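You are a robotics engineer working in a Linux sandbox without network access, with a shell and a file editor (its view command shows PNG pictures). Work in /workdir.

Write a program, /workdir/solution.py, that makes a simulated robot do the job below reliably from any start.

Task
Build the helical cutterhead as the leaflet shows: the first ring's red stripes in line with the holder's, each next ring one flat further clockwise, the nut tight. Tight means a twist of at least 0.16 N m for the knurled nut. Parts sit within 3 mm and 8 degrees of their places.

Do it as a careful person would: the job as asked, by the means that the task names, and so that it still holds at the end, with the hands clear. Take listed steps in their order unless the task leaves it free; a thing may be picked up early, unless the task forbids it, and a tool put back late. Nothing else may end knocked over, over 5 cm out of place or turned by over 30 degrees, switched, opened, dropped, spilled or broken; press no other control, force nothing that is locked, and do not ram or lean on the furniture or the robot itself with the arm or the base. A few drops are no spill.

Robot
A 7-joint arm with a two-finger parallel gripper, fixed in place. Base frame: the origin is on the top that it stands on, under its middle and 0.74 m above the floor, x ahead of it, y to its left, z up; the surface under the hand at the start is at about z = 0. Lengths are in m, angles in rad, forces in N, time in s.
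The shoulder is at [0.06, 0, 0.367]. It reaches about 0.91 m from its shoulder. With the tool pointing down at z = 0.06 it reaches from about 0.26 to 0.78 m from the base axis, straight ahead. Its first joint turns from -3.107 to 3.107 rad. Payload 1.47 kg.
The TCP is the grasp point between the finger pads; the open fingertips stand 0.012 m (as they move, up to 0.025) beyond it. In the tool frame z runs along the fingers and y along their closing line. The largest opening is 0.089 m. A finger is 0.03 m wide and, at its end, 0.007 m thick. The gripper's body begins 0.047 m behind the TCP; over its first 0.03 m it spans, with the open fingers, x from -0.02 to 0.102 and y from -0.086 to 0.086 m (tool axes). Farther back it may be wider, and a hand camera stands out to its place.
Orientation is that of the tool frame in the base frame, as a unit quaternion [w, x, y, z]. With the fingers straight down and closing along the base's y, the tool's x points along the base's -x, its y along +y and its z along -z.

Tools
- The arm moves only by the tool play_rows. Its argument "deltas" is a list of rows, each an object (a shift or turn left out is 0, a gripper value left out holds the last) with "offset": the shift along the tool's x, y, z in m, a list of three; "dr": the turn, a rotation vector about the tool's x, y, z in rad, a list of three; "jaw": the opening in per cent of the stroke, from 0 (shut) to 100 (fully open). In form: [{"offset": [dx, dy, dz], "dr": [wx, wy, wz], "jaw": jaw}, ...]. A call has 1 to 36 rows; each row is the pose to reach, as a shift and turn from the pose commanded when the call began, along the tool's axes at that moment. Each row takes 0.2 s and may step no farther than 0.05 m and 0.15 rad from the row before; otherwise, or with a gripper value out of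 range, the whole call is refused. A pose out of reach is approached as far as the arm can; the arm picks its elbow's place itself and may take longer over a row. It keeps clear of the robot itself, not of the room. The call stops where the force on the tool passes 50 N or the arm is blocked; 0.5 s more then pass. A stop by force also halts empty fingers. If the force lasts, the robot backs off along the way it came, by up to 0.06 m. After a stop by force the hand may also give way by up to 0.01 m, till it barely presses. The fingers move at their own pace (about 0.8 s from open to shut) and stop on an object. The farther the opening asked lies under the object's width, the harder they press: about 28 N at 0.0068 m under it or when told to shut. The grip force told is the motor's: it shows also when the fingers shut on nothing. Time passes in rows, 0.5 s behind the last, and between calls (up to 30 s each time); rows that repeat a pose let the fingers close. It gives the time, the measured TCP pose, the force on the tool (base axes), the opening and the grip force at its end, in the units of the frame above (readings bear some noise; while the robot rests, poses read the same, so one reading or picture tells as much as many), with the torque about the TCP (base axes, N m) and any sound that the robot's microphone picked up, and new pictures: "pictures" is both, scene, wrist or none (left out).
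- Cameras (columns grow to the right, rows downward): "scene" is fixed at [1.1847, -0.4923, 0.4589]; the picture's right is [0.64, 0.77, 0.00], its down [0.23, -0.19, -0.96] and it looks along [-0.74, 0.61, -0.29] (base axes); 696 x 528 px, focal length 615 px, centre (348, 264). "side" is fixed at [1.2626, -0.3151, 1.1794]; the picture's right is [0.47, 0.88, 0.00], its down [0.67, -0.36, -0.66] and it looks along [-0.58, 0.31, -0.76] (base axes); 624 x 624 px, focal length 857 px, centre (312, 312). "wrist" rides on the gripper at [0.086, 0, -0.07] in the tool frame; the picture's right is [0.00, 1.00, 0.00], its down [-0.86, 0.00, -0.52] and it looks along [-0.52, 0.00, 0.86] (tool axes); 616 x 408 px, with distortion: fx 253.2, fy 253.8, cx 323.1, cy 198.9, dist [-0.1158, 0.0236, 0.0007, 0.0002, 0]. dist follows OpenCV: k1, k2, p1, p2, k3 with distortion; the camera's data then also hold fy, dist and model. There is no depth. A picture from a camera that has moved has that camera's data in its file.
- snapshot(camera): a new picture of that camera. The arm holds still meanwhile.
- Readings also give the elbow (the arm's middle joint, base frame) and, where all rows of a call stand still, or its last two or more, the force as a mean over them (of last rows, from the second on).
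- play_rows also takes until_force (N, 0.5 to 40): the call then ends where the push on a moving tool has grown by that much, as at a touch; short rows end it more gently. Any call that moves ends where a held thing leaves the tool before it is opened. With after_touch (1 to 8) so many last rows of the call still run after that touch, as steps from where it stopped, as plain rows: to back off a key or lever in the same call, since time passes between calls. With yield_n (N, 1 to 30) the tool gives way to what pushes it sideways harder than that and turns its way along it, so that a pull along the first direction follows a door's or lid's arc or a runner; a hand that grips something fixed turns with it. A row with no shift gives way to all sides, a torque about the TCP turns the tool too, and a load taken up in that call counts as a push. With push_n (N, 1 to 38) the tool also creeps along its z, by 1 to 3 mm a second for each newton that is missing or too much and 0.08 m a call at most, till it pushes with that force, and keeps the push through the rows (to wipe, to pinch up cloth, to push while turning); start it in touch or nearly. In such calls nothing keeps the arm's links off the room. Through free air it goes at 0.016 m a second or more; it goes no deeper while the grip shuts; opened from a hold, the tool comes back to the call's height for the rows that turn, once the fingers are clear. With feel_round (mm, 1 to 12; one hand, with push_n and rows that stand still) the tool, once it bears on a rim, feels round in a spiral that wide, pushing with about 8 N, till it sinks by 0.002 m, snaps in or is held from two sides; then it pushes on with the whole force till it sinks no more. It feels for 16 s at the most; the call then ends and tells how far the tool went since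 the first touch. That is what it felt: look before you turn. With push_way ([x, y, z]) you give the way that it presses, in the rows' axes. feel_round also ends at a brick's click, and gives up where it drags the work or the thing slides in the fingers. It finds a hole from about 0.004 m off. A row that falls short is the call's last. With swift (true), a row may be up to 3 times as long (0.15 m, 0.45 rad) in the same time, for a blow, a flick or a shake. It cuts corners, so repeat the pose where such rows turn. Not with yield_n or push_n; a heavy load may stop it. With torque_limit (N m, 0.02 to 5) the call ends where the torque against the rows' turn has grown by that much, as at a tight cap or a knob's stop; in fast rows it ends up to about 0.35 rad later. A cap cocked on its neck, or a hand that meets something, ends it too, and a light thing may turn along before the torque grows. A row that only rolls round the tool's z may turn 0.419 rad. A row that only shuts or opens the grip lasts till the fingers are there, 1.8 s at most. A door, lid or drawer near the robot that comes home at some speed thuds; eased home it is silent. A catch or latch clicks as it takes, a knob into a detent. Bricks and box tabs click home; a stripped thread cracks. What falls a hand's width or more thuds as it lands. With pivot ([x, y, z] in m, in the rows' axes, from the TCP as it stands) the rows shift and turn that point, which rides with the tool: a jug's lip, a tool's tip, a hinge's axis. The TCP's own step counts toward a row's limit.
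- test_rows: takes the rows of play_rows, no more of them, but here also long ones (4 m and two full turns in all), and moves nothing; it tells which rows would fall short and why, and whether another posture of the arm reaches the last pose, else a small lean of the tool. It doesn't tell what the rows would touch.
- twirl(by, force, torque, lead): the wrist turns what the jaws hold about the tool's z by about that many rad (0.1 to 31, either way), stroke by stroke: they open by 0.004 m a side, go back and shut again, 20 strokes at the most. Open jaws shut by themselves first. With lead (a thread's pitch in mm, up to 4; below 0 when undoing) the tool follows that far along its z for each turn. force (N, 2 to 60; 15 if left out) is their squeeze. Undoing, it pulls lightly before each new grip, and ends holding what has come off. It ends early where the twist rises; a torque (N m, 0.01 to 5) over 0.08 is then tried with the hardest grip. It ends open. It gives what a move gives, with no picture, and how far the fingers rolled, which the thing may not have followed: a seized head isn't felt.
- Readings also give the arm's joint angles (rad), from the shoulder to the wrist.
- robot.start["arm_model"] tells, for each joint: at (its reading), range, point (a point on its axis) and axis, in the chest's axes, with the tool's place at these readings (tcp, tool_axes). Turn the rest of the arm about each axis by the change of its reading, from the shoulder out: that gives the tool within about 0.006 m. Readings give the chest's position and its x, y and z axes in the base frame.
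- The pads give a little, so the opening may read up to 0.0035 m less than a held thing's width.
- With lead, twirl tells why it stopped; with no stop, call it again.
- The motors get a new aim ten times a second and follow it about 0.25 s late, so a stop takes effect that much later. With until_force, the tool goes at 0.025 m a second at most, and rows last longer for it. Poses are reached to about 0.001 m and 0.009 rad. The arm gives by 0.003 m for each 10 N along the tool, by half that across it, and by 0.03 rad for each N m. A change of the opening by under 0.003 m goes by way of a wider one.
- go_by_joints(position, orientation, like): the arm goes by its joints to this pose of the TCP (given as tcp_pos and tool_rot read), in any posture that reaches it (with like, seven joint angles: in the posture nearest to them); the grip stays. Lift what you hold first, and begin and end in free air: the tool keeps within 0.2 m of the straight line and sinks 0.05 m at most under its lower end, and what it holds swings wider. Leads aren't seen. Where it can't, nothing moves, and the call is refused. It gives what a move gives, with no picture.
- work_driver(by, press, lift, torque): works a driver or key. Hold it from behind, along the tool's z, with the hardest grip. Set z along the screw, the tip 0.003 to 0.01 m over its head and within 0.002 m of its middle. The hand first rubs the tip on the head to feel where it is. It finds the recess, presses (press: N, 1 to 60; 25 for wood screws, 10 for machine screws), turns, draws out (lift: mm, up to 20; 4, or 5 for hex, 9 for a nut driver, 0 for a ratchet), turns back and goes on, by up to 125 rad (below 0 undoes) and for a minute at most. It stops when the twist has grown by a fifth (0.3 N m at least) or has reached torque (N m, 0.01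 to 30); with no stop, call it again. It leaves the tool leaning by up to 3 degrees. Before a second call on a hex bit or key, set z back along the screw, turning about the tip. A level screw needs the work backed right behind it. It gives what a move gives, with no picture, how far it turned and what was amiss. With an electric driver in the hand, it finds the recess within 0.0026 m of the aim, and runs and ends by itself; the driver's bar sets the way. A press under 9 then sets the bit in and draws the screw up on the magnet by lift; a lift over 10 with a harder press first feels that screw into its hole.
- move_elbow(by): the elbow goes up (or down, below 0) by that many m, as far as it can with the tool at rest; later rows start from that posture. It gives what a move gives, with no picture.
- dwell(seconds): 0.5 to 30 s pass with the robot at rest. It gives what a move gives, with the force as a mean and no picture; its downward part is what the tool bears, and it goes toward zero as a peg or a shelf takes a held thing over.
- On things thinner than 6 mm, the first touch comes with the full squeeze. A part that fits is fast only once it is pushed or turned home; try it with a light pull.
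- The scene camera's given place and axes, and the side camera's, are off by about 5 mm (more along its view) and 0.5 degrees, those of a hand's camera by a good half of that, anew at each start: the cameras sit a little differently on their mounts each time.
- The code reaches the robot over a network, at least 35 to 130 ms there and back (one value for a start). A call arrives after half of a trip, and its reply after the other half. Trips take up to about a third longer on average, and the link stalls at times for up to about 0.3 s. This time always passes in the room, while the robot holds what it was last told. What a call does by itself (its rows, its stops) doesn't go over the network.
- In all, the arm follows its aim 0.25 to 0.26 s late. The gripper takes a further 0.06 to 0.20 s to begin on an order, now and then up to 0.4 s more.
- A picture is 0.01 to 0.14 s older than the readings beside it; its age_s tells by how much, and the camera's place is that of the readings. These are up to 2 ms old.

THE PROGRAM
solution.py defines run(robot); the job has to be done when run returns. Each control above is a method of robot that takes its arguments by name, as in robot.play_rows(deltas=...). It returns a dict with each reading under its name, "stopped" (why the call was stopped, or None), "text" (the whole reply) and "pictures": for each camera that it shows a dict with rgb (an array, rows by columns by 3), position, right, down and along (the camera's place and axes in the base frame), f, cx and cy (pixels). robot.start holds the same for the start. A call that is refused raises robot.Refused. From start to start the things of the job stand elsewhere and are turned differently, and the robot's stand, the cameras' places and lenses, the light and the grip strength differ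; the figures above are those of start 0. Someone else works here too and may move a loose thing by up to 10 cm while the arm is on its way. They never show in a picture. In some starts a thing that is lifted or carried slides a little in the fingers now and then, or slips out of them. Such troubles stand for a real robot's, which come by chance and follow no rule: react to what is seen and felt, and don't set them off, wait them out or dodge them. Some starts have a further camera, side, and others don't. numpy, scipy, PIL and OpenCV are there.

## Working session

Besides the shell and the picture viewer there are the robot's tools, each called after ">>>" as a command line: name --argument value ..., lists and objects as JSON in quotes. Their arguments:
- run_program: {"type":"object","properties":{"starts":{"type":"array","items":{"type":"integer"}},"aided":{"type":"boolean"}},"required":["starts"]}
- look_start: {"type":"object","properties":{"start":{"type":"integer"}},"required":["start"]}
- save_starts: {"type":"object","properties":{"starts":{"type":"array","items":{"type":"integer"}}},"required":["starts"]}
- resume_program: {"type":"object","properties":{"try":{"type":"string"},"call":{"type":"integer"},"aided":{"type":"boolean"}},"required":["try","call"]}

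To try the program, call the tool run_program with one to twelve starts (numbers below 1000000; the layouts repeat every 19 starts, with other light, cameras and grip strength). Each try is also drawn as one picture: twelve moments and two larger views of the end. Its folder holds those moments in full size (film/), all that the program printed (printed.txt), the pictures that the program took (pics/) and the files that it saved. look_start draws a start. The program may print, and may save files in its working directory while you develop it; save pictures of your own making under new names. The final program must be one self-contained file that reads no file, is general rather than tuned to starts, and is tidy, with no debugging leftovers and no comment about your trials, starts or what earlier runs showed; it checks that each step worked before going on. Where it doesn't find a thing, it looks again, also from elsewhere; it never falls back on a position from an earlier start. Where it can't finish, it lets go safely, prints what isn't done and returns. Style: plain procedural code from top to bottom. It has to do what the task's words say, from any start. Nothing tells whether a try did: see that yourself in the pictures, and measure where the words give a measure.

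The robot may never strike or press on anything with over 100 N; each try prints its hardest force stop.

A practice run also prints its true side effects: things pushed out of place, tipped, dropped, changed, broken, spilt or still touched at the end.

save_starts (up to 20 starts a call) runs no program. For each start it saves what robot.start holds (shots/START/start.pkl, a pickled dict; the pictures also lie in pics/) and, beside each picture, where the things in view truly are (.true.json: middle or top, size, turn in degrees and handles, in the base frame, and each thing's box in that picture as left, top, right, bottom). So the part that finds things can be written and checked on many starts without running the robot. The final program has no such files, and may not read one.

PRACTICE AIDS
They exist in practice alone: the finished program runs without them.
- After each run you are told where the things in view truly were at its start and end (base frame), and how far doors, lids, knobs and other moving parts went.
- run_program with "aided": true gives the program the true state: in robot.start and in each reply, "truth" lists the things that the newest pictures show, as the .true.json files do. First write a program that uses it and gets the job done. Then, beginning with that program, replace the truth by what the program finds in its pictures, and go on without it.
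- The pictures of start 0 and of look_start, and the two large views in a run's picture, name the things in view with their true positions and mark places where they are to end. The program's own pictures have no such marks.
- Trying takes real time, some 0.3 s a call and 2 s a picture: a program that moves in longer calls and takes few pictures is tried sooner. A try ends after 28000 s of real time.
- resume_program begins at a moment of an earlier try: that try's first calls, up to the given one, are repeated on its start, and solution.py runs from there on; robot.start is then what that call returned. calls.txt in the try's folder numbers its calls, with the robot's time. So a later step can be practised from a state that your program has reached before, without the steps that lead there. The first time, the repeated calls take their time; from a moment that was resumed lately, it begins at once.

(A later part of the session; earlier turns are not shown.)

```bash
cd /workdir && ls && wc -l src/*.py && cat src/a_head.py src/b_const.py src/c_geom.py
```

```text
__pycache__
build.sh
dev
pics
runs
shots
solution.py
src
src_bak1
src_bak2
src_bak3
src_bak4
start0
view
   17 src/a_head.py
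   44 src/b_const.py
  157 src/c_geom.py
  177 src/d_see.py
   93 src/e_room.py
   96 src/e_stray.py
  271 src/f_move.py
   91 src/g_start.py
  259 src/h_pick.py
  177 src/i_build.py
 1382 total
"""Builds the helical cutterhead: seven rings, collar, bearing, housing, pulley, nut.

Everything is found with the hand camera. A pose of the hand is the array
(x, y, z, heading, lean): the TCP, the direction in which the camera stands out,
and the swing of the fingers towards that side, about their closing line.
A thing's place is the middle of its foot.
"""
import itertools
import math
from collections import namedtuple
from types import SimpleNamespace

import cv2
import numpy as np
from scipy import ndimage
from scipy.optimize import least_squares
from scipy.spatial.transform import Rotation

# The robot.
SHOULDER = np.array([0.06, 0.0, 0.367])
ARM_REACH = 0.646               # from the shoulder to the wrist
STROKE = 0.0889
EYE = np.array([0.086, 0.0, -0.07])
TRAVEL = 0.32                   # the TCP's height on its ways, over shaft and leaflet

# The parts. A part is gripped with the fingertips this far (lift) over its foot.
RING, COLLAR, BEARING = "cutter ring", "end collar", "ball bearing"
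HOUSING, PULLEY, NUT = "bearing housing", "drive pulley", "knurled nut"
PERIODS = {RING: math.pi, HOUSING: math.pi / 3, PULLEY: 2 * math.pi}    # marked parts look alike after this turn
Size = namedtuple("Size", "radius height bore lift")
SIZES = {
    RING: Size(0.0260, 0.0150, 0.0115, 0.002),
    COLLAR: Size(0.0218, 0.0100, 0.0092, 0.001),
    BEARING: Size(0.0173, 0.0100, 0.0088, 0.001),
    HOUSING: Size(0.0260, 0.0125, 0.0120, 0.001),
    PULLEY: Size(0.0250, 0.0240, 0.0083, 0.005),
    NUT: Size(0.0147, 0.0130, 0.0053, 0.001),
}

# The leaflet's steps: the part, the height of its seat, and its turn against the holder.
Step = namedtuple("Step", "kind seat turn")
STEPS = [Step(RING, 0.030 + 0.015 * k, -k * math.pi / 3) for k in range(7)] + [
    Step(COLLAR, 0.135, None), Step(BEARING, 0.145, None), Step(HOUSING, 0.145, 0.0),
    Step(PULLEY, 0.155, 0.0), Step(NUT, 0.179, None)]

# The holder, in its own frame: x along the plate, y along its stripes, towards the leaflet.
PLATE = np.array([0.064, 0.047, 0.016])
SCREWS = np.array([[x, y, 0.016] for x in (-0.052, 0.052) for y in (-0.035, 0.035)])
STRIPES = np.array([[0.0, y, 0.0167] for y in (-0.036, 0.036)])
THREAD_START, SHAFT_TOP = 0.189, 0.195
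PALM_CLEAR, OVERLOOK = 0.150, 0.240     # the TCP's heights on the shaft's axis: the lowest, and for a look
NUT_TWIST = 0.25

# The leaflet, from the middle of its lower edge: half its width, the place of its upper edge, its depth.
LEAFLET_HALF, LEAFLET_TOP, LEAFLET_DEPTH = 0.21, np.array([0.0, 0.145, 0.265]), 0.2

job = SimpleNamespace()         # all that is known and changes during a run


class Setback(Exception):
    """A step didn't go as it should."""


# ---------------------------------------------------------------- geometry

def wrap(angle, period=2 * math.pi):
    return (angle + period / 2) % period - period / 2


def unit(angle):
    return np.array([math.cos(angle), math.sin(angle), 0.0])


def up(height):
    return np.array([0.0, 0.0, height])


def spin(angle):
    c, s = math.cos(angle), math.sin(angle)
    return np.array([[c, -s, 0], [s, c, 0], [0, 0, 1]])


def turned(vector):
    return Rotation.from_rotvec(vector).as_matrix()


def yaw_of(axes):
    return math.atan2(axes[1, 0], axes[0, 0])


def apart(a, b):
    """Level distance between points."""
    return np.hypot(a[..., 0] - b[..., 0], a[..., 1] - b[..., 1])


def bearing_of(point):
    return math.atan2(point[1] - SHOULDER[1], point[0] - SHOULDER[0])


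def corners(low, high):
    return np.array(list(itertools.product(*zip(low, high))))


def cylinder(radius, height):
    return np.array([radius * unit(k * math.pi / 6) + up(z) for k in range(12) for z in (0, height)])


def middle_of(thing):
    return thing.place + thing.axes[:, 2] * SIZES[thing.kind].height / 2


def half_height(kind, tilt):
    """How far a tilted part reaches under and over its middle."""
    return SIZES[kind].radius * np.abs(np.sin(tilt)) + SIZES[kind].height / 2 * np.abs(np.cos(tilt))


def tilt_of(axes):
    return math.acos(np.clip(axes[2, 2], -1, 1))


def hand_axes(pose):
    return spin(pose[3]) @ np.diag([1.0, -1.0, -1.0]) @ turned([0.0, pose[4], 0.0])


def hand_pose(point, heading, lean=0.0):
    """The heading is kept within half a turn of the arm's bearing, as the last joint is."""
    bearing = bearing_of(point)
    return np.array([*point, bearing + wrap(heading - bearing), lean])


def raised(pose, height):
    return pose + [0.0, 0.0, height, 0.0, 0.0]


def fingertip(opening):
    """How far the fingertips stand beyond the TCP; the fingers swing on links."""
    return math.sqrt(0.055 ** 2 - (opening / 2 - 0.009) ** 2) - 0.030


def finger_boxes(opening):
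    """Boxes round the tip, the pad and the links of each finger, in the tool frame."""
    half, tip = opening / 2, fingertip(opening)
    one = [((-0.015, half, tip - 0.012), (0.015, half + 0.008, tip)),
           ((-0.015, half, tip - 0.040), (0.015, half + 0.015, tip - 0.012)),
           ((-0.020, half, -0.077), (0.020, half + 0.042, tip - 0.040))]
    return [np.array(box) * [1, side, 1] for side in (-1, 1) for box in one]


# ---------------------------------------------------------------- pictures

def picture_of(reply):
    """The hand camera's picture in a reply, with the tool's pose and the part that the hand doesn't hide."""
    shot = reply["pictures"]["wrist"]
    picture = SimpleNamespace(image=shot["rgb"].astype(np.float32), lens=shot, tcp=np.array(reply["tcp_pos"]),
                              tool=camera_axes(shot) @ job.drawn_eye_axes.T)
    picture.free = np.ones(picture.image.shape[:2], np.uint8)
    for box in finger_boxes(reply["grip_width"]) + [((-0.04, -0.09, -0.06), (0.026, 0.09, -0.047))]:
        hide(picture, picture.tcp + corners(*box) @ picture.tool.T)
    picture.free = cv2.erode(picture.free, np.ones((17, 17)), borderValue=0)
    return picture


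def hide(picture, body):
    cv2.fillConvexPoly(picture.free, cv2.convexHull(project(picture, body).astype(np.int32)), 0)


def camera_axes(shot):
    return Rotation.from_matrix(np.column_stack([shot["right"], shot["down"], shot["along"]])).as_matrix()


def camera_place(picture):
    return picture.tcp + picture.tool @ job.eye


def project(picture, points):
    """Pixels of points in the base frame; far outside for those that the lens can't see."""
    local = (points - camera_place(picture)) @ (picture.tool @ job.eye_axes)
    depth = np.maximum(local[..., 2], 1e-3)
    x, y = local[..., 0] / depth, local[..., 1] / depth
    lens = picture.lens
    k1, k2, p1, p2, k3 = lens.get("dist", np.zeros(5))
    rr = np.minimum(x * x + y * y, 4.0)
    gain = 1 + rr * (k1 + rr * (k2 + rr * k3))
    u = x * gain + 2 * p1 * x * y + p2 * (rr + 2 * x * x)
    v = y * gain + 2 * p2 * x * y + p1 * (rr + 2 * y * y)
    return np.clip(np.stack([u * lens["f"] + lens["cx"], v * lens.get("fy", lens["f"]) + lens["cy"]], -1), -1e4, 1e4)


def sample(picture, points):
    """Colours at a 2-D array of points, and which of them are in sight."""
    pixels = project(picture, points).astype(np.float32)
    colours = cv2.remap(picture.image, pixels, None, cv2.INTER_LINEAR, borderMode=cv2.BORDER_REPLICATE)
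    return colours, cv2.remap(picture.free, pixels, None, cv2.INTER_NEAREST) > 0


def level_grid(centre, height, half, cell):
    """A level square of points; columns run along x and rows along y."""
    steps = np.arange(-round(half / cell), round(half / cell) + 1) * cell
    x, y = np.meshgrid(centre[0] + steps, centre[1] + steps)
    return np.dstack([x, y, np.full_like(x, height)])


def brightness(colours):
    return np.log(colours.mean(axis=-1) + 8)


def tint(colours):
    """Two colour values that shadows leave alone: towards green, and from blue towards red."""
    red, green, blue = np.moveaxis(np.log(colours + 6), -1, 0)
    return np.stack([green - (red + blue) / 2, (red - blue) / 2], axis=-1)


def shades(colours):
    return np.dstack([brightness(colours), 3 * tint(colours)])


def redness(colours):
    return np.log(colours[..., 0] + 6) - np.log(colours[..., 1] + 6)
```

```bash
cd /workdir && cat src/d_see.py src/e_room.py
```

```text
# ---------------------------------------------------------------- seeing parts

def circle(radius, count, start=0.0, end=2 * math.pi):
    """Rows of (x, y, normal x, normal y) along an arc."""
    angles = start + (np.arange(count) + 0.5) / count * (end - start)
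    normals = np.column_stack([np.cos(angles), np.sin(angles)])
    return np.hstack([radius * normals, normals])


def segment(a, b, count):
    a, b = np.array(a), np.array(b)
    points = a + (np.arange(count)[:, None] + 0.5) / count * (b - a)
    normal = np.array([b[1] - a[1], a[0] - b[0]]) / np.linalg.norm(b - a)
    return np.hstack([points, np.tile(normal, (count, 1))])


def polygon(points, count):
    return np.vstack([segment(a, b, count) for a, b in zip(points, np.roll(points, -1, axis=0))])


def stripe(half_width, start, end):
    return polygon([(-half_width, start), (half_width, start), (half_width, end), (-half_width, end)], 7)


def outline(kind):
    """The edges on a part's top face: a ring's stripes on y, the pulley's mark on -y, a housing's screw on x."""
    size = SIZES[kind]
    if kind == RING:
        hexagon = [size.bore / math.cos(math.pi / 6) * unit(k * math.pi / 3)[:2] for k in range(6)]
        cutters = [segment((size.radius * unit(a) - 0.006 * unit(a + math.pi / 2))[:2],
                           (size.radius * unit(a) + 0.006 * unit(a + math.pi / 2))[:2], 5)
                   for a in np.arange(4) * math.pi / 2]
        edges = [polygon(hexagon, 7), stripe(0.0045, 0.0128, 0.0236), stripe(0.0045, -0.0128, -0.0236)] + cutters
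    elif kind == PULLEY:
        edges = [circle(size.radius, 60), circle(size.bore, 24, -0.88, math.pi + 0.88),
                 segment((-0.005, -0.0064), (0.005, -0.0064), 8), stripe(0.0019, -0.0103, -0.0228)]
    elif kind == BEARING:
        edges = [circle(size.radius, 45), circle(0.0150, 30), circle(0.0120, 30), circle(size.bore, 45)]
    else:
        edges = [circle(size.radius, 60), circle(size.bore, 48)]
    if kind == HOUSING:
        edges += [circle(0.0018, 5) + [*(0.0207 * unit(k * math.pi / 3)[:2]), 0, 0] for k in range(6)]
    return np.vstack(edges)


def contrast(picture, edges, tops, axes, probe):
    """Change of colour across each edge point, for each of several poses of a top face."""
    both = np.vstack([edges[:, :2] + probe * edges[:, 2:], edges[:, :2] - probe * edges[:, 2:]])
    colours = sample(picture, tops[:, None] + both @ axes[:, :, :2].transpose(0, 2, 1))[0]
    return np.linalg.norm(np.subtract(*np.split(shades(colours), 2, axis=1)), axis=-1)


def fit(picture, thing, spans, frame=np.eye(3), shown=slice(None)):
    """The thing moved to where its outline lies best on the picture, with a score from 0 to 1.

    The spans tell how far it may shift along, and turn about, the axes of the frame.
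    """
    edges, height = outline(thing.kind)[shown], SIZES[thing.kind].height
    top, axes = thing.place + height * thing.axes[:, 2], thing.axes
    pixel = np.linalg.norm(top - camera_place(picture)) / picture.lens["f"]
    spans = np.array(spans, float)
    steps = np.linspace(-1, 1, 7 if np.count_nonzero(spans) <= 3 else 5)
    trials = np.array(list(itertools.product(*[steps * span if span else [0.0] for span in spans])))
    while spans[:3].max() > 0.2 * pixel:
        tops = top + trials[:, :3] @ frame.T
        turns = turned(trials[:, 3:] @ frame.T) @ axes
        probe = max(pixel, spans[:3].max() / 3)
        best = np.sqrt(contrast(picture, edges, tops, turns, probe) + 0.05).mean(axis=1).argmax()
        top, axes = tops[best], turns[best]
        trials, spans = trials / 2, spans / 2
    score = np.tanh(contrast(picture, edges, top[None], axes[None], pixel) / 0.25).mean()
    return SimpleNamespace(kind=thing.kind, place=top - height * axes[:, 2], axes=axes, score=score)


def foreign(colours):
    """From 0 for the colour of the bench to 1 for any other."""
    return np.clip((np.linalg.norm(tint(colours) - job.bench_tint, axis=-1) - 0.04) / 0.08, 0, 1)


def recognise(picture, centre):
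    """The kind and the turn of the part whose top face has its middle here; no kind if its marks are missing."""
    angles = np.arange(72) * math.pi / 36
    rays = np.array([unit(a) for a in angles])
    colours = sample(picture, centre + np.arange(40)[:, None, None] * 0.001 * rays)[0]   # a row for each mm
    green, warm = np.median(tint(colours) - job.bench_tint, axis=1).T
    light = brightness(colours) - np.median(brightness(colours[34:]))
    red = ndimage.uniform_filter1d(redness(colours[14:23]).mean(axis=0), 3, mode="wrap")
    stripes = np.minimum(red[:36], red[36:]) - np.median(red)
    if stripes.max() > 0.3:
        return RING, angles[stripes.argmax()] + math.pi / 2
    if green[14:23].mean() > 0.08:
        screws = (light[19:23] * np.exp(6j * angles)).mean()
        return (HOUSING if abs(screws) > 0.035 else None), np.angle(screws) / 6
    if warm[10:15].max() > 0.1 or np.median(foreign(colours[19:21])) < 0.5:
        wide_bore = np.median(light[10:13]) - np.median(light[6:8]) > 0.3
        return (BEARING if wide_bore else NUT), 0.0
    if np.median(light[12:20]) < 0.15:
        return COLLAR, 0.0
    mark = ndimage.uniform_filter1d(light[12:21].mean(axis=0), 3, mode="wrap")
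    return (PULLEY if np.median(mark) - mark.min() > 0.2 else None), angles[mark.argmin()] + math.pi / 2


def locate(picture, kind, place):
    """The part of this kind that stands near this place, if one does."""
    height, turn = SIZES[kind].height, 0.15 if kind in PERIODS else 0
    for span in (0.007, 0.003):
        thing = SimpleNamespace(kind=kind, place=place, axes=spin(recognise(picture, place + up(height))[1]))
        thing = fit(picture, thing, [span, span, 0, 0, 0, turn])
        place = thing.place
        seen = recognise(picture, place + up(height))[0]
        if seen not in (kind, None):
            return None
    return thing if seen == kind and thing.score > 0.65 else None


def identify(picture, middle):
    """The part that is seen round this point, taken to stand on the bench; or None."""
    eye, things = camera_place(picture), []
    for kind, size in SIZES.items():
        depth = (eye[2] - job.holder[2] - size.height / 2) / (eye[2] - middle[2])
        things.append(locate(picture, kind, eye + (middle - eye) * depth - up(size.height / 2)))
    return max(filter(None, things), key=lambda thing: thing.score, default=None)


def band(inner, outer, cell):
    radii = apart(level_grid((0, 0), 0, outer, cell), np.zeros(2))
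    inside = ((radii >= inner) & (radii <= outer)).astype(np.float32)
    return inside / inside.sum()


def bench_view(picture, grid):
    """The colours of the bench on a level grid, and where it is seen steeply and not hidden."""
    eye, origin, cell = camera_place(picture), grid[0, 0], grid[0, 1, 0] - grid[0, 0, 0]
    colours, seen = sample(picture, grid)
    seen = (seen & (apart(grid, eye) < 0.85 * eye[2])).astype(np.uint8)
    for body in fixed_bodies():
        shadow = eye + (body - eye) * (eye[2] - origin[2]) / np.maximum(eye[2] - body[:, 2:], 0.02)
        cv2.fillConvexPoly(seen, cv2.convexHull(np.rint((shadow - origin)[:, :2] / cell).astype(np.int32)), 0)
    return colours, seen > 0


def find_parts(picture):
    """The parts that lie on the bench in this picture: round patches with bare bench about them."""
    cell = 0.002
    grid = level_grid(camera_place(picture), 0.012, camera_place(picture)[2], cell)
    colours, seen = bench_view(picture, grid)
    grey = colours.mean(axis=-1).astype(np.uint8)
    glare = np.clip((np.log((grey + 8.0) / (cv2.medianBlur(grey, 41) + 8.0)) - 0.18) / 0.1, 0, 1)
    other, seen = (np.maximum(foreign(colours), glare) * seen).astype(np.float32), seen.astype(np.float32)
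    scores = []
    for radius in (0.0155, 0.019, 0.024):
        face, around = band(0.55 * radius, radius, cell), band(radius + 0.005, radius + 0.011, cell)
        around_seen = np.maximum(cv2.filter2D(seen, -1, around), 0.01)
        score = cv2.filter2D(other, -1, face) - cv2.filter2D(other, -1, around) / around_seen
        scores.append(score * (around_seen > 0.4))
    score = np.max(scores, axis=0)
    whole = cv2.filter2D(seen, -1, band(0, 0.026, cell)) > 0.9
    found = []
    while score.max() > 0.5:
        best = np.unravel_index(score.argmax(), score.shape)
        score[apart(grid, grid[best]) < 0.036] = 0
        if whole[best]:
            found.append(identify(picture, grid[best]))
    return list(filter(None, found))


def survey(picture):
    """Brings the list of loose parts and the map of bare bench up to date."""
    colours, seen = bench_view(picture, job.map)
    job.bare[seen], job.mapped[seen] = foreign(colours[seen]) < 0.5, True
    found = find_parts(picture)
    covered = job.map[ndimage.binary_erosion(seen, iterations=3)]
    job.things = found + [old for old in job.things
                          if not (apart(covered, old.place) < 0.008).any()
                          and all(apart(old.place, new.place) > 0.025 for new in found)]


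# ---------------------------------------------------------------- the holder and the leaflet

def on_holder(points):
    return job.holder + points @ spin(job.holder_yaw).T


def spindle():
    """Points round the stack and round the shaft."""
    return [job.holder + cylinder(0.030, job.stack), job.holder + cylinder(0.013, SHAFT_TOP + 0.004)]


def fixed_bodies():
    """Corner points of the convex bodies that can hide the bench."""
    plate = corners(-PLATE * [1, 1, 0], PLATE) * [1.03, 1.04, 1]
    bodies = [on_holder(plate), *spindle()]
    if job.leaflet is not None:
        side = np.array([[0, -0.004, 0], LEAFLET_TOP, [0, LEAFLET_DEPTH, 0]])
        wedge = np.vstack([side + [x, 0, 0] for x in (-LEAFLET_HALF - 0.004, LEAFLET_HALF + 0.004)])
        bodies.append(job.leaflet + wedge @ spin(job.leaflet_yaw).T)
    return bodies


def plate_template(yaw, cell):
    """Weights for a top view of the holder: its white plate against the bench, the screws and the stripes."""
    points = np.abs(level_grid((0, 0), 0, 0.09, cell) @ spin(yaw))
    x, y = points[..., 0], points[..., 1]
    weights = np.zeros(x.shape, np.float32)
    weights[(x < PLATE[0] + 0.012) & (y < PLATE[1] + 0.012)] = -1
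    weights[(x < PLATE[0]) & (y < PLATE[1])] = 1
    weights[np.hypot(x, y) < 0.024] = 0
    weights[(x < 0.0045) & (np.abs(y - STRIPES[-1, 1]) < 0.009)] = -1
    weights[apart(points, SCREWS[-1]) < 0.0045] = -1
    return (weights / np.where(weights > 0, (weights > 0).sum(), (weights < 0).sum()) / 2).astype(np.float32)


def match_plate(picture, centre, half, cell, yaws):
    """Score, place and turn of the best match for the holder's plate."""
    grid = level_grid(centre, PLATE[2], half + 0.09, cell)
    colours, seen = sample(picture, grid)
    light = brightness(colours).astype(np.float32)
    allowed = seen & (np.abs(grid[..., :2] - centre[:2]).max(axis=-1) <= half)
    matches = []
    for yaw in yaws:
        weights = plate_template(yaw, cell)
        mean, square = (cv2.filter2D(values, -1, np.abs(weights)) for values in (light, light * light))
        score = cv2.filter2D(light, -1, weights) / np.sqrt(np.maximum(square - mean * mean, 0) + 0.01) * allowed
        best = np.unravel_index(score.argmax(), score.shape)
        matches.append((score[best], grid[best] * [1, 1, 0], yaw))
    return max(matches, key=lambda match: match[0])


def spot_holder(picture):
    score, place, yaw = match_plate(picture, picture.tcp, 0.5, 0.003, np.arange(36) * math.pi / 36)
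    around = sample(picture, level_grid(place, 0, 0.16, 0.004))
    job.holder, job.holder_yaw = place, yaw
    job.bench_tint = np.median(tint(around[0][around[1]]), axis=0)
    return score > 0.6


def leaflet_score(pictures, places, yaw):
    """How well paper lies inside, and bare bench outside, the lower part of a leaflet at each of the places."""
    along, slope = np.array([1.0, 0, 0]), LEAFLET_TOP / np.linalg.norm(LEAFLET_TOP)
    foot = np.linspace(-0.2, 0.2, 16)[:, None] * along
    inside, outside = [foot + 0.008 * slope], [foot - [0, 0.006, 0]]
    for side in (-1, 1):
        edge = np.linspace(0.01, 0.12, 6)[:, None] * slope + side * LEAFLET_HALF * along
        inside.append(edge - side * 0.006 * along)
        outside.append(edge + side * 0.006 * along)
    points = places[:, None] + np.vstack(inside + outside) @ spin(yaw).T
    total, count = 0, 0
    for picture in pictures:
        colours, seen = sample(picture, points)
        (paper, bench), (paper_seen, bench_seen) = np.split(foreign(colours), 2, axis=1), np.split(seen, 2, axis=1)
        total = total + ((paper - bench) * (paper_seen & bench_seen)).sum(axis=1)
        count = count + (paper_seen & bench_seen).sum(axis=1)
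    return total / (count + 10)


def spot_leaflet(pictures):
    """Looks for the leaflet along both long sides of the plate; the holder's y axis then points to it."""
    matches = []
    for side, skew in itertools.product((0, math.pi), np.radians(np.arange(-12, 13, 2))):
        yaw = job.holder_yaw + side + skew
        places = job.holder + level_grid((0, 0.22), 0, 0.14, 0.007).reshape(-1, 3) @ spin(yaw).T
        scores = leaflet_score(pictures, places, yaw)
        matches.append((scores.max(), places[scores.argmax()], yaw, side))
    score, place, yaw, side = max(matches, key=lambda match: match[0])
    job.dev("leaflet %.2f" % score)
    if score > 0.4:
        job.leaflet, job.leaflet_yaw, job.holder_yaw = place, yaw, job.holder_yaw + side
    return score > 0.4
```

```bash
cd /workdir && cat src/e_stray.py src/f_move.py
```

```text
# ---------------------------------------------------------------- seeing a part that has fallen badly

def unit_rows(vectors):
    return vectors / (np.linalg.norm(vectors, axis=-1, keepdims=True) + 1e-9)


def rims(kind):
    """A part's visible edges at any tilt: points and tangents along (across the view, towards the camera, its axis)."""
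    size = SIZES[kind]
    radius, half = size.radius - (0.001 if kind == RING else 0), size.height / 2
    arcs = [(circle(radius, 24), half), (circle(size.bore, 16), half), (circle(radius, 12, 0, math.pi), -half)]
    rows = [[x, y, height, -ny, nx, 0] for arc, height in arcs for x, y, nx, ny in arc]
    return np.array(rows + [[side * radius, 0, share * half, 0, 0, 1] for side in (-1, 1) for share in (-0.5, 0.5)])


def rim_score(pictures, kind, middles, normals, probe):
    """From 0 to 1, how well the pictures show a part's edges, for each of several middles and axes."""
    edges, total, count = rims(kind), 0, 0
    for picture in pictures:
        sight = unit_rows(camera_place(picture) - middles)
        front = normals * np.sign((normals * sight).sum(axis=1, keepdims=True))
        across = unit_rows(np.cross(sight, front))
        frames = np.stack([across, np.cross(front, across), front], axis=1)
        points = middles[:, None] + edges[:, :3] @ frames
        step = probe * unit_rows(np.cross(edges[:, 3:] @ frames, sight[:, None]))
        (one, one_seen), (other, other_seen) = sample(picture, points + step), sample(picture, points - step)
        seen = one_seen & other_seen
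        total = total + (np.tanh(np.linalg.norm(shades(one) - shades(other), axis=-1) / 0.3) * seen).sum(axis=1)
        count = count + seen.sum(axis=1)
    return total / (count + 0.3 * len(edges))


def resting_poses(kind, centre):
    """Middles and axes of a part that lies flat, leans or stands on edge near a point, on the bench or on something."""
    ways = [(0.0, 0.0, base) for base in (0.0, 0.014, 0.024)]
    ways += [(tilt, side, 0.0) for tilt in (0.35, 0.65) for side in np.arange(8) * math.pi / 4]
    ways += [(math.pi / 2, side, base) for side in np.arange(12) * math.pi / 12 for base in (0.0, PLATE[2])]
    grid = level_grid(centre, job.holder[2], 0.064, 0.004).reshape(-1, 3)
    for tilt, side, base in ways:
        normal = math.sin(tilt) * unit(side) + up(math.cos(tilt))
        yield grid + up(base + half_height(kind, tilt)), np.tile(normal, (len(grid), 1))


def posed(kind, middle, normal, score):
    axes = spin(math.atan2(normal[1], normal[0])) @ turned([0, math.acos(np.clip(normal[2], -1, 1)), 0])
    return SimpleNamespace(kind=kind, place=middle - normal * SIZES[kind].height / 2, axes=axes, score=score)


def refine(pictures, kind, middle, normal):
    steps = np.array(list(itertools.product((-1, 0, 1), repeat=5)))
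    for span in (0.003, 0.002, 0.002, 0.001, 0.001, 0.0005):
        sideways = np.linalg.svd(normal[None])[2][1:]
        middles = middle + span * steps[:, :3]
        normals = unit_rows(normal + span / SIZES[kind].radius * steps[:, 3:] @ sideways)
        scores = rim_score(pictures, kind, middles, normals, max(span, 0.0012))
        middle, normal = middles[scores.argmax()], normals[scores.argmax()]
    return posed(kind, middle, normal, scores.max())


def body_of(thing):
    return thing.place + cylinder(SIZES[thing.kind].radius, SIZES[thing.kind].height) @ thing.axes.T


def well_seen():
    """The loose parts that leave no doubt that they stand on the bench."""
    return [thing for thing in job.things if thing.score > 0.84 and apart(thing.place, job.trouble) > 0.02]


def spot_stray(pictures, kind, centre):
    """The best match for a part in any pose near a point, clear of the bench and the holder; or None."""
    known = [thing.place + 1.12 * (body_of(thing) - thing.place) for thing in well_seen() if apart(thing.place, centre) < 0.15]
    for picture, body in itertools.product(pictures, spindle() + known):
        hide(picture, body)
    guesses = []
    for middles, normals in resting_poses(kind, centre):
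        scores = rim_score(pictures, kind, middles, normals, 0.0025)
        guesses.append((scores.max(), middles[scores.argmax()], normals[scores.argmax()]))
    guesses.sort(key=lambda guess: -guess[0])
    strays = [refine(pictures, kind, middle, normal) for _, middle, normal in guesses[:16]]
    strays = [stray for stray in strays if stray.score > 0.5
              and min(room_distance(body_of(stray), []), body_of(stray)[:, 2].min()) > -0.007]
    return max(strays, key=lambda stray: stray.score, default=None)


def suspects():
    """Places where a part may lie unrecognised: that of the last trouble, patches that aren't bare bench, the plate."""
    odd = job.mapped & ~job.bare
    for thing in well_seen():
        odd &= apart(job.map, thing.place) > SIZES[thing.kind].radius + 0.015
    labels, count = ndimage.label(odd, np.ones((3, 3)))
    patches = [job.map[labels == label] for label in range(1, count + 1)]
    places = [job.trouble] + [patch.mean(axis=0) for patch in patches if 3 <= len(patch) <= 80]
    places += [on_holder(np.array([x, y, 0])) for x in (-0.045, 0.045) for y in (-0.03, 0.03)]
    return sorted((place * [1, 1, 0] for place in places), key=lambda place: apart(place, job.trouble))


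# ---------------------------------------------------------------- room for the hand

def wrist_of(pose):
    fingers = hand_axes(pose)[:, 2]
    back = pose[:3] - 0.247 * fingers
    outward = back - SHOULDER - (back - SHOULDER) @ fingers * fingers
    return back - 0.076 * outward / np.linalg.norm(outward)


def within_reach(pose, margin=0.0):
    flange = pose[:3] - 0.17 * hand_axes(pose)[:, 2]
    return (np.linalg.norm(wrist_of(pose) - SHOULDER) < ARM_REACH - margin
            and apart(flange, SHOULDER) > 0.165 + 4 * margin
            and abs(pose[3] - bearing_of(pose)) < (2.7 if pose[4] == 0 else 2.2 if pose[4] < 0.8 else 0.35))


def hull(opening):
    """Points all over the fingers, and all over the gripper's body and its camera, in the tool frame."""
    def fill(low, high, spacing):
        counts = np.ceil(np.abs(np.subtract(high, low)) / spacing).astype(int) + 1
        return np.array(list(itertools.product(*map(np.linspace, low, high, counts))))
    fingers = [fill(low, high, 0.011) for low, high in finger_boxes(opening)]
    body = [fill((-0.060, -0.045, -0.29), (0.045, 0.045, -0.075), 0.024),
            fill((-0.028, -0.048, -0.075), (0.028, 0.048, -0.047), 0.024),
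            fill((0.045, -0.040, -0.125), (0.114, 0.040, -0.059), 0.024)]
    return np.vstack(fingers), np.vstack(body)


def box_distance(points, half_x, half_y, top):
    return np.maximum(np.maximum(np.abs(points[:, 0]) - half_x, np.abs(points[:, 1]) - half_y), points[:, 2] - top)


def post_distance(points, centre, radius, top):
    return np.maximum(apart(points, centre) - radius, points[:, 2] - top)


def room_distance(points, things):
    """How near the points come to the holder, the leaflet, the space behind it, and the things."""
    distances = [box_distance((points - job.holder) @ spin(job.holder_yaw), *PLATE),
                 post_distance(points, job.holder, 0.027, job.stack),
                 post_distance(points, job.holder, 0.013, SHAFT_TOP)]
    if job.leaflet is not None:
        local = (points - job.leaflet) @ spin(job.leaflet_yaw)
        face = np.cross([1, 0, 0], LEAFLET_TOP) / np.linalg.norm(LEAFLET_TOP)
        distances += [np.maximum(local @ face, box_distance(local, LEAFLET_HALF, 1, LEAFLET_TOP[2])) - 0.005,
                      LEAFLET_DEPTH - local[:, 1]]
    distances += [post_distance(points, thing.place, SIZES[thing.kind].radius + 0.001, SIZES[thing.kind].height + 0.002)
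                  for thing in things]
    return min(distance.min() for distance in distances)


def stand_distance(points):
    """How near the points come to the robot's own foot plate, column and pole."""
    return min(box_distance(points - [0.0025, 0.0475, 0], 0.1225, 0.1675, 0.10).min(),
               post_distance(points, SHOULDER, 0.07, 0.45).min(),
               post_distance(points, np.array([-0.08, 0.16]), 0.035, 1.5).min())


def clearance(poses, shape, things):
    """The least gap that the hand and the forearm leave at these poses."""
    fingers = np.vstack([pose[:3] + shape[0] @ hand_axes(pose).T for pose in poses])
    body = np.vstack([pose[:3] + shape[1] @ hand_axes(pose).T for pose in poses])
    forearm = np.vstack([np.linspace(wrist_of(pose), SHOULDER + up(0.15), 16)[:9] for pose in poses])
    hand = np.vstack([fingers, body])
    near = [thing for thing in things if apart(thing.place, poses[0]) < 0.2]
    return min(room_distance(hand, near), stand_distance(hand), body[:, 2].min() - 0.005,
               room_distance(forearm, []) - 0.055)


# ---------------------------------------------------------------- moving

def note(reply):
    job.reply, job.tcp = reply, np.array(reply["tcp_pos"])
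    job.tool = Rotation.from_quat(np.roll(reply["tool_rot"], -1)).as_matrix()
    return reply


def rows_for(poses, opening=None):
    """Rows count from the pose last commanded, which is kept in job.aim and job.aim_axes."""
    grip = {} if opening is None else {"jaw": 100 * min(opening / STROKE, 1.0)}
    rows = [np.array([(pose[:3] - job.aim) @ job.aim_axes,
                      Rotation.from_matrix(job.aim_axes.T @ hand_axes(pose)).as_rotvec()]) for pose in poses]
    count = math.ceil(max(np.linalg.norm(rows[0], axis=1) / [0.048, 0.145]))
    bridge = [rows[0] * k / count for k in range(1, count)]
    return [{"offset": shift.tolist(), "dr": turn.tolist(), **grip} for shift, turn in bridge + rows]


def adopt():
    """Takes the measured pose for the commanded one, after a call that the robot steered itself."""
    job.aim, job.aim_axes, job.adrift = job.tcp, job.tool, True
    heading = math.atan2(job.tool[0, 1], -job.tool[1, 1])
    lean = math.atan2(job.tool[:, 2] @ unit(heading), -job.tool[2, 2])
    job.pose = hand_pose(job.tcp, heading, 0.05 * round(lean / 0.05))


def play(poses, opening=None, **options):
    """Plays one row for each pose; false if a touch ended a descent early."""
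    reply = note(job.robot.play_rows(deltas=rows_for(poses, opening), **options))
    goal, stop = poses[-1], reply["stopped"] or ""
    job.dev("track", goal)
    twist = Rotation.from_matrix(job.tool.T @ hand_axes(goal)).magnitude()
    if "on the row's line" in stop:
        goal = np.array([*goal[:2], job.tcp[2], *goal[3:]])
    elif stop or "out of reach" in reply["text"] or np.linalg.norm(job.tcp - goal[:3]) > 0.012 or twist > 0.08:
        adopt()
        raise Setback(stop or "a pose was out of reach")
    job.pose, job.aim, job.aim_axes = goal, goal[:3], hand_axes(goal)
    return not stop


def line(start, end, stride=0.04):
    count = math.ceil(max(np.linalg.norm((end - start)[:3]) / stride, np.linalg.norm((end - start)[3:]) / 0.12, 1))
    return list(np.linspace(start, end, count + 1)[1:])


def sweep(start, end):
    """Poses on a way that is nearly straight but keeps off the robot's column."""
    ends = np.array([[bearing_of(p), apart(p, SHOULDER), *p[2:]] for p in (start, end)])
    bow = (1 - math.cos((ends[1, 0] - ends[0, 0]) / 2)) * ends[:, 1].mean()
    for count in itertools.count(1):
        poses = []
        for share in np.linspace(0, 1, count + 1):
            bearing, radius, *rest = ends[0] + share * (ends[1] - ends[0])
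            radius = max(radius - 4 * share * (1 - share) * bow, min(0.3 + 0.2 * max(rest[-1], 0), radius))
            poses.append(np.array([*(SHOULDER + radius * unit(bearing))[:2], *rest]))
        if all(len(line(a, b)) == 1 for a, b in zip(poses, poses[1:])):
            return poses[1:]


def gate(pose):
    """The pose at travelling height from which the hand comes down to this one."""
    over = raised(pose, max(TRAVEL - pose[2], 0))
    outward = np.array([*unit(bearing_of(pose)), 0, 0])
    for shift in sorted(np.arange(-0.3, 0.3, 0.01), key=abs):
        moved = over + shift * outward
        unfolded = apart(pose, SHOULDER) + shift > 0.2 and np.linalg.norm(wrist_of(moved) - SHOULDER) > 0.21
        if unfolded and within_reach(moved, 0.02):
            return moved
    return over


def follow(poses, opening=None):
    for first in range(0, len(poses), 22):
        play(poses[first:first + 22], opening)


def move(pose, opening=None):
    follow(line(job.pose, pose), opening)


def jump(pose):
    """Goes by the joints, elbow up, which also sets the commanded pose anew; by rows if the joints find no way."""
    bearing = bearing_of(pose)
    turn = np.roll(Rotation.from_matrix(hand_axes(pose)).as_quat(), 1)
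    try:
        reply = note(job.robot.go_by_joints(position=pose[:3].tolist(), orientation=turn.tolist(),
                                            like=[bearing, 0.0, 0.0, 1.9, 0.0, 1.2, bearing - pose[3]]))
    except job.robot.Refused:
        move(pose)
        return
    job.pose, job.aim, job.aim_axes, job.adrift = pose, pose[:3], hand_axes(pose), False
    if reply["stopped"]:
        adopt()
        raise Setback(reply["stopped"])


def untangle():
    """Sets the posture anew, high over the bench, if the shoulder or the wrist has rolled over."""
    joints = job.reply["joint angles"]
    if abs(joints[2]) < 1.5 and abs(joints[4]) < 2.0:
        return
    job.dev("tangled %s" % joints)
    start, bearing = gate(job.pose), bearing_of(job.pose)
    high = np.array([*(SHOULDER + 0.42 * unit(bearing))[:2], 0.42, bearing, 0.3])
    try:
        follow(line(job.pose, start) + sweep(start, high))
    except Setback:
        if job.tcp[2] < SHAFT_TOP:
            raise
    jump(high)
    job.dev("untangled %s" % job.reply["joint angles"])


def travel(pose, opening=None):
    """Up, across and down to a pose; an elbow that has wandered to the side is raised on the way."""
    untangle()
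    start, end = gate(job.pose), gate(pose)
    follow(line(job.pose, start) + sweep(start, end), opening)
    if abs((job.reply["elbow"] - SHOULDER) @ unit(bearing_of(wrist_of(end)) + math.pi / 2)) > 0.06:
        job.dev("elbow %s" % job.reply["joint angles"])
        note(job.robot.move_elbow(by=0.3))
        job.dev("elbow %s %s" % (job.reply["joint angles"], job.reply["text"].split("\n")[-1]))
    if job.adrift:
        jump(end)
    if not np.allclose(end, pose):
        move(pose)


def rise(height):
    """Goes straight up, if the TCP is under this height."""
    move(raised(job.pose, max(height - job.pose[2], 0)))


def rows_in_reach(poses):
    return "fall short" not in job.robot.test_rows(deltas=rows_for(poses))["text"]


def lower(height, force):
    """Goes straight down until the TCP is at this height or the hand feels that force."""
    return play(line(job.pose, raised(job.pose, height - job.pose[2]), 0.005), until_force=force)


def set_fingers(opening):
    play([job.pose], opening)
    return job.reply["grip_width"]


def look():
    play([job.pose], pictures="wrist")
    return picture_of(job.reply)


def pictures_from(poses):
    pictures = []
    for pose in poses:
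        try:
            travel(pose, STROKE)
            pictures.append(look())
        except Setback as setback:
            print(f"A view is left out: {setback}.")
    return pictures


def lookout(point):
    """A pose at travelling height from which the camera looks down on a point."""
    bearing, distance = bearing_of(point), apart(point, SHOULDER)
    radius = np.clip(distance - 0.06, 0.27, 0.6)
    lean = np.clip(math.atan2(distance - radius - 0.086, 0.39) + 0.33, 0.0, 0.75)
    return np.array([*(SHOULDER + radius * unit(bearing))[:2], TRAVEL, bearing, lean])


def can_look_at(point):
    return (apart(point, SHOULDER) < 1.0 and abs(bearing_of(point)) < 2.3
            and clearance([lookout(point)], hull(STROKE), []) > 0)


def look_at(point):
    travel(lookout(point), STROKE)
    picture = look()
    survey(picture)
    return picture


def viewpoint(point, side, height):
    """A pose from which the camera looks at a point obliquely, from this side and height."""
    eye = point + 0.6 * height * unit(side) + up(height)
    heading = bearing_of(eye)
    lean = 0.3 + math.atan2((point - eye) @ unit(heading), height)
    return hand_pose(eye - hand_axes([0, 0, 0, heading, lean]) @ EYE, heading, lean)


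def look_round(point):
    """Pictures of a place from all sides that the hand can get to, each from as near as it can, and from above."""
    pictures, shape = [], hull(STROKE)
    for side in bearing_of(point) + np.array([0.8, 2.4, -2.4, -0.8]):
        poses = [pose for pose in (viewpoint(point, side, height) for height in (0.2, 0.26, 0.33, 0.42))
                 if within_reach(pose, 0.01) and clearance(line(gate(pose), pose, 0.07), shape, []) > 0.012]
        pictures += pictures_from(poses[:1])
    return pictures + [look_at(point)]
```

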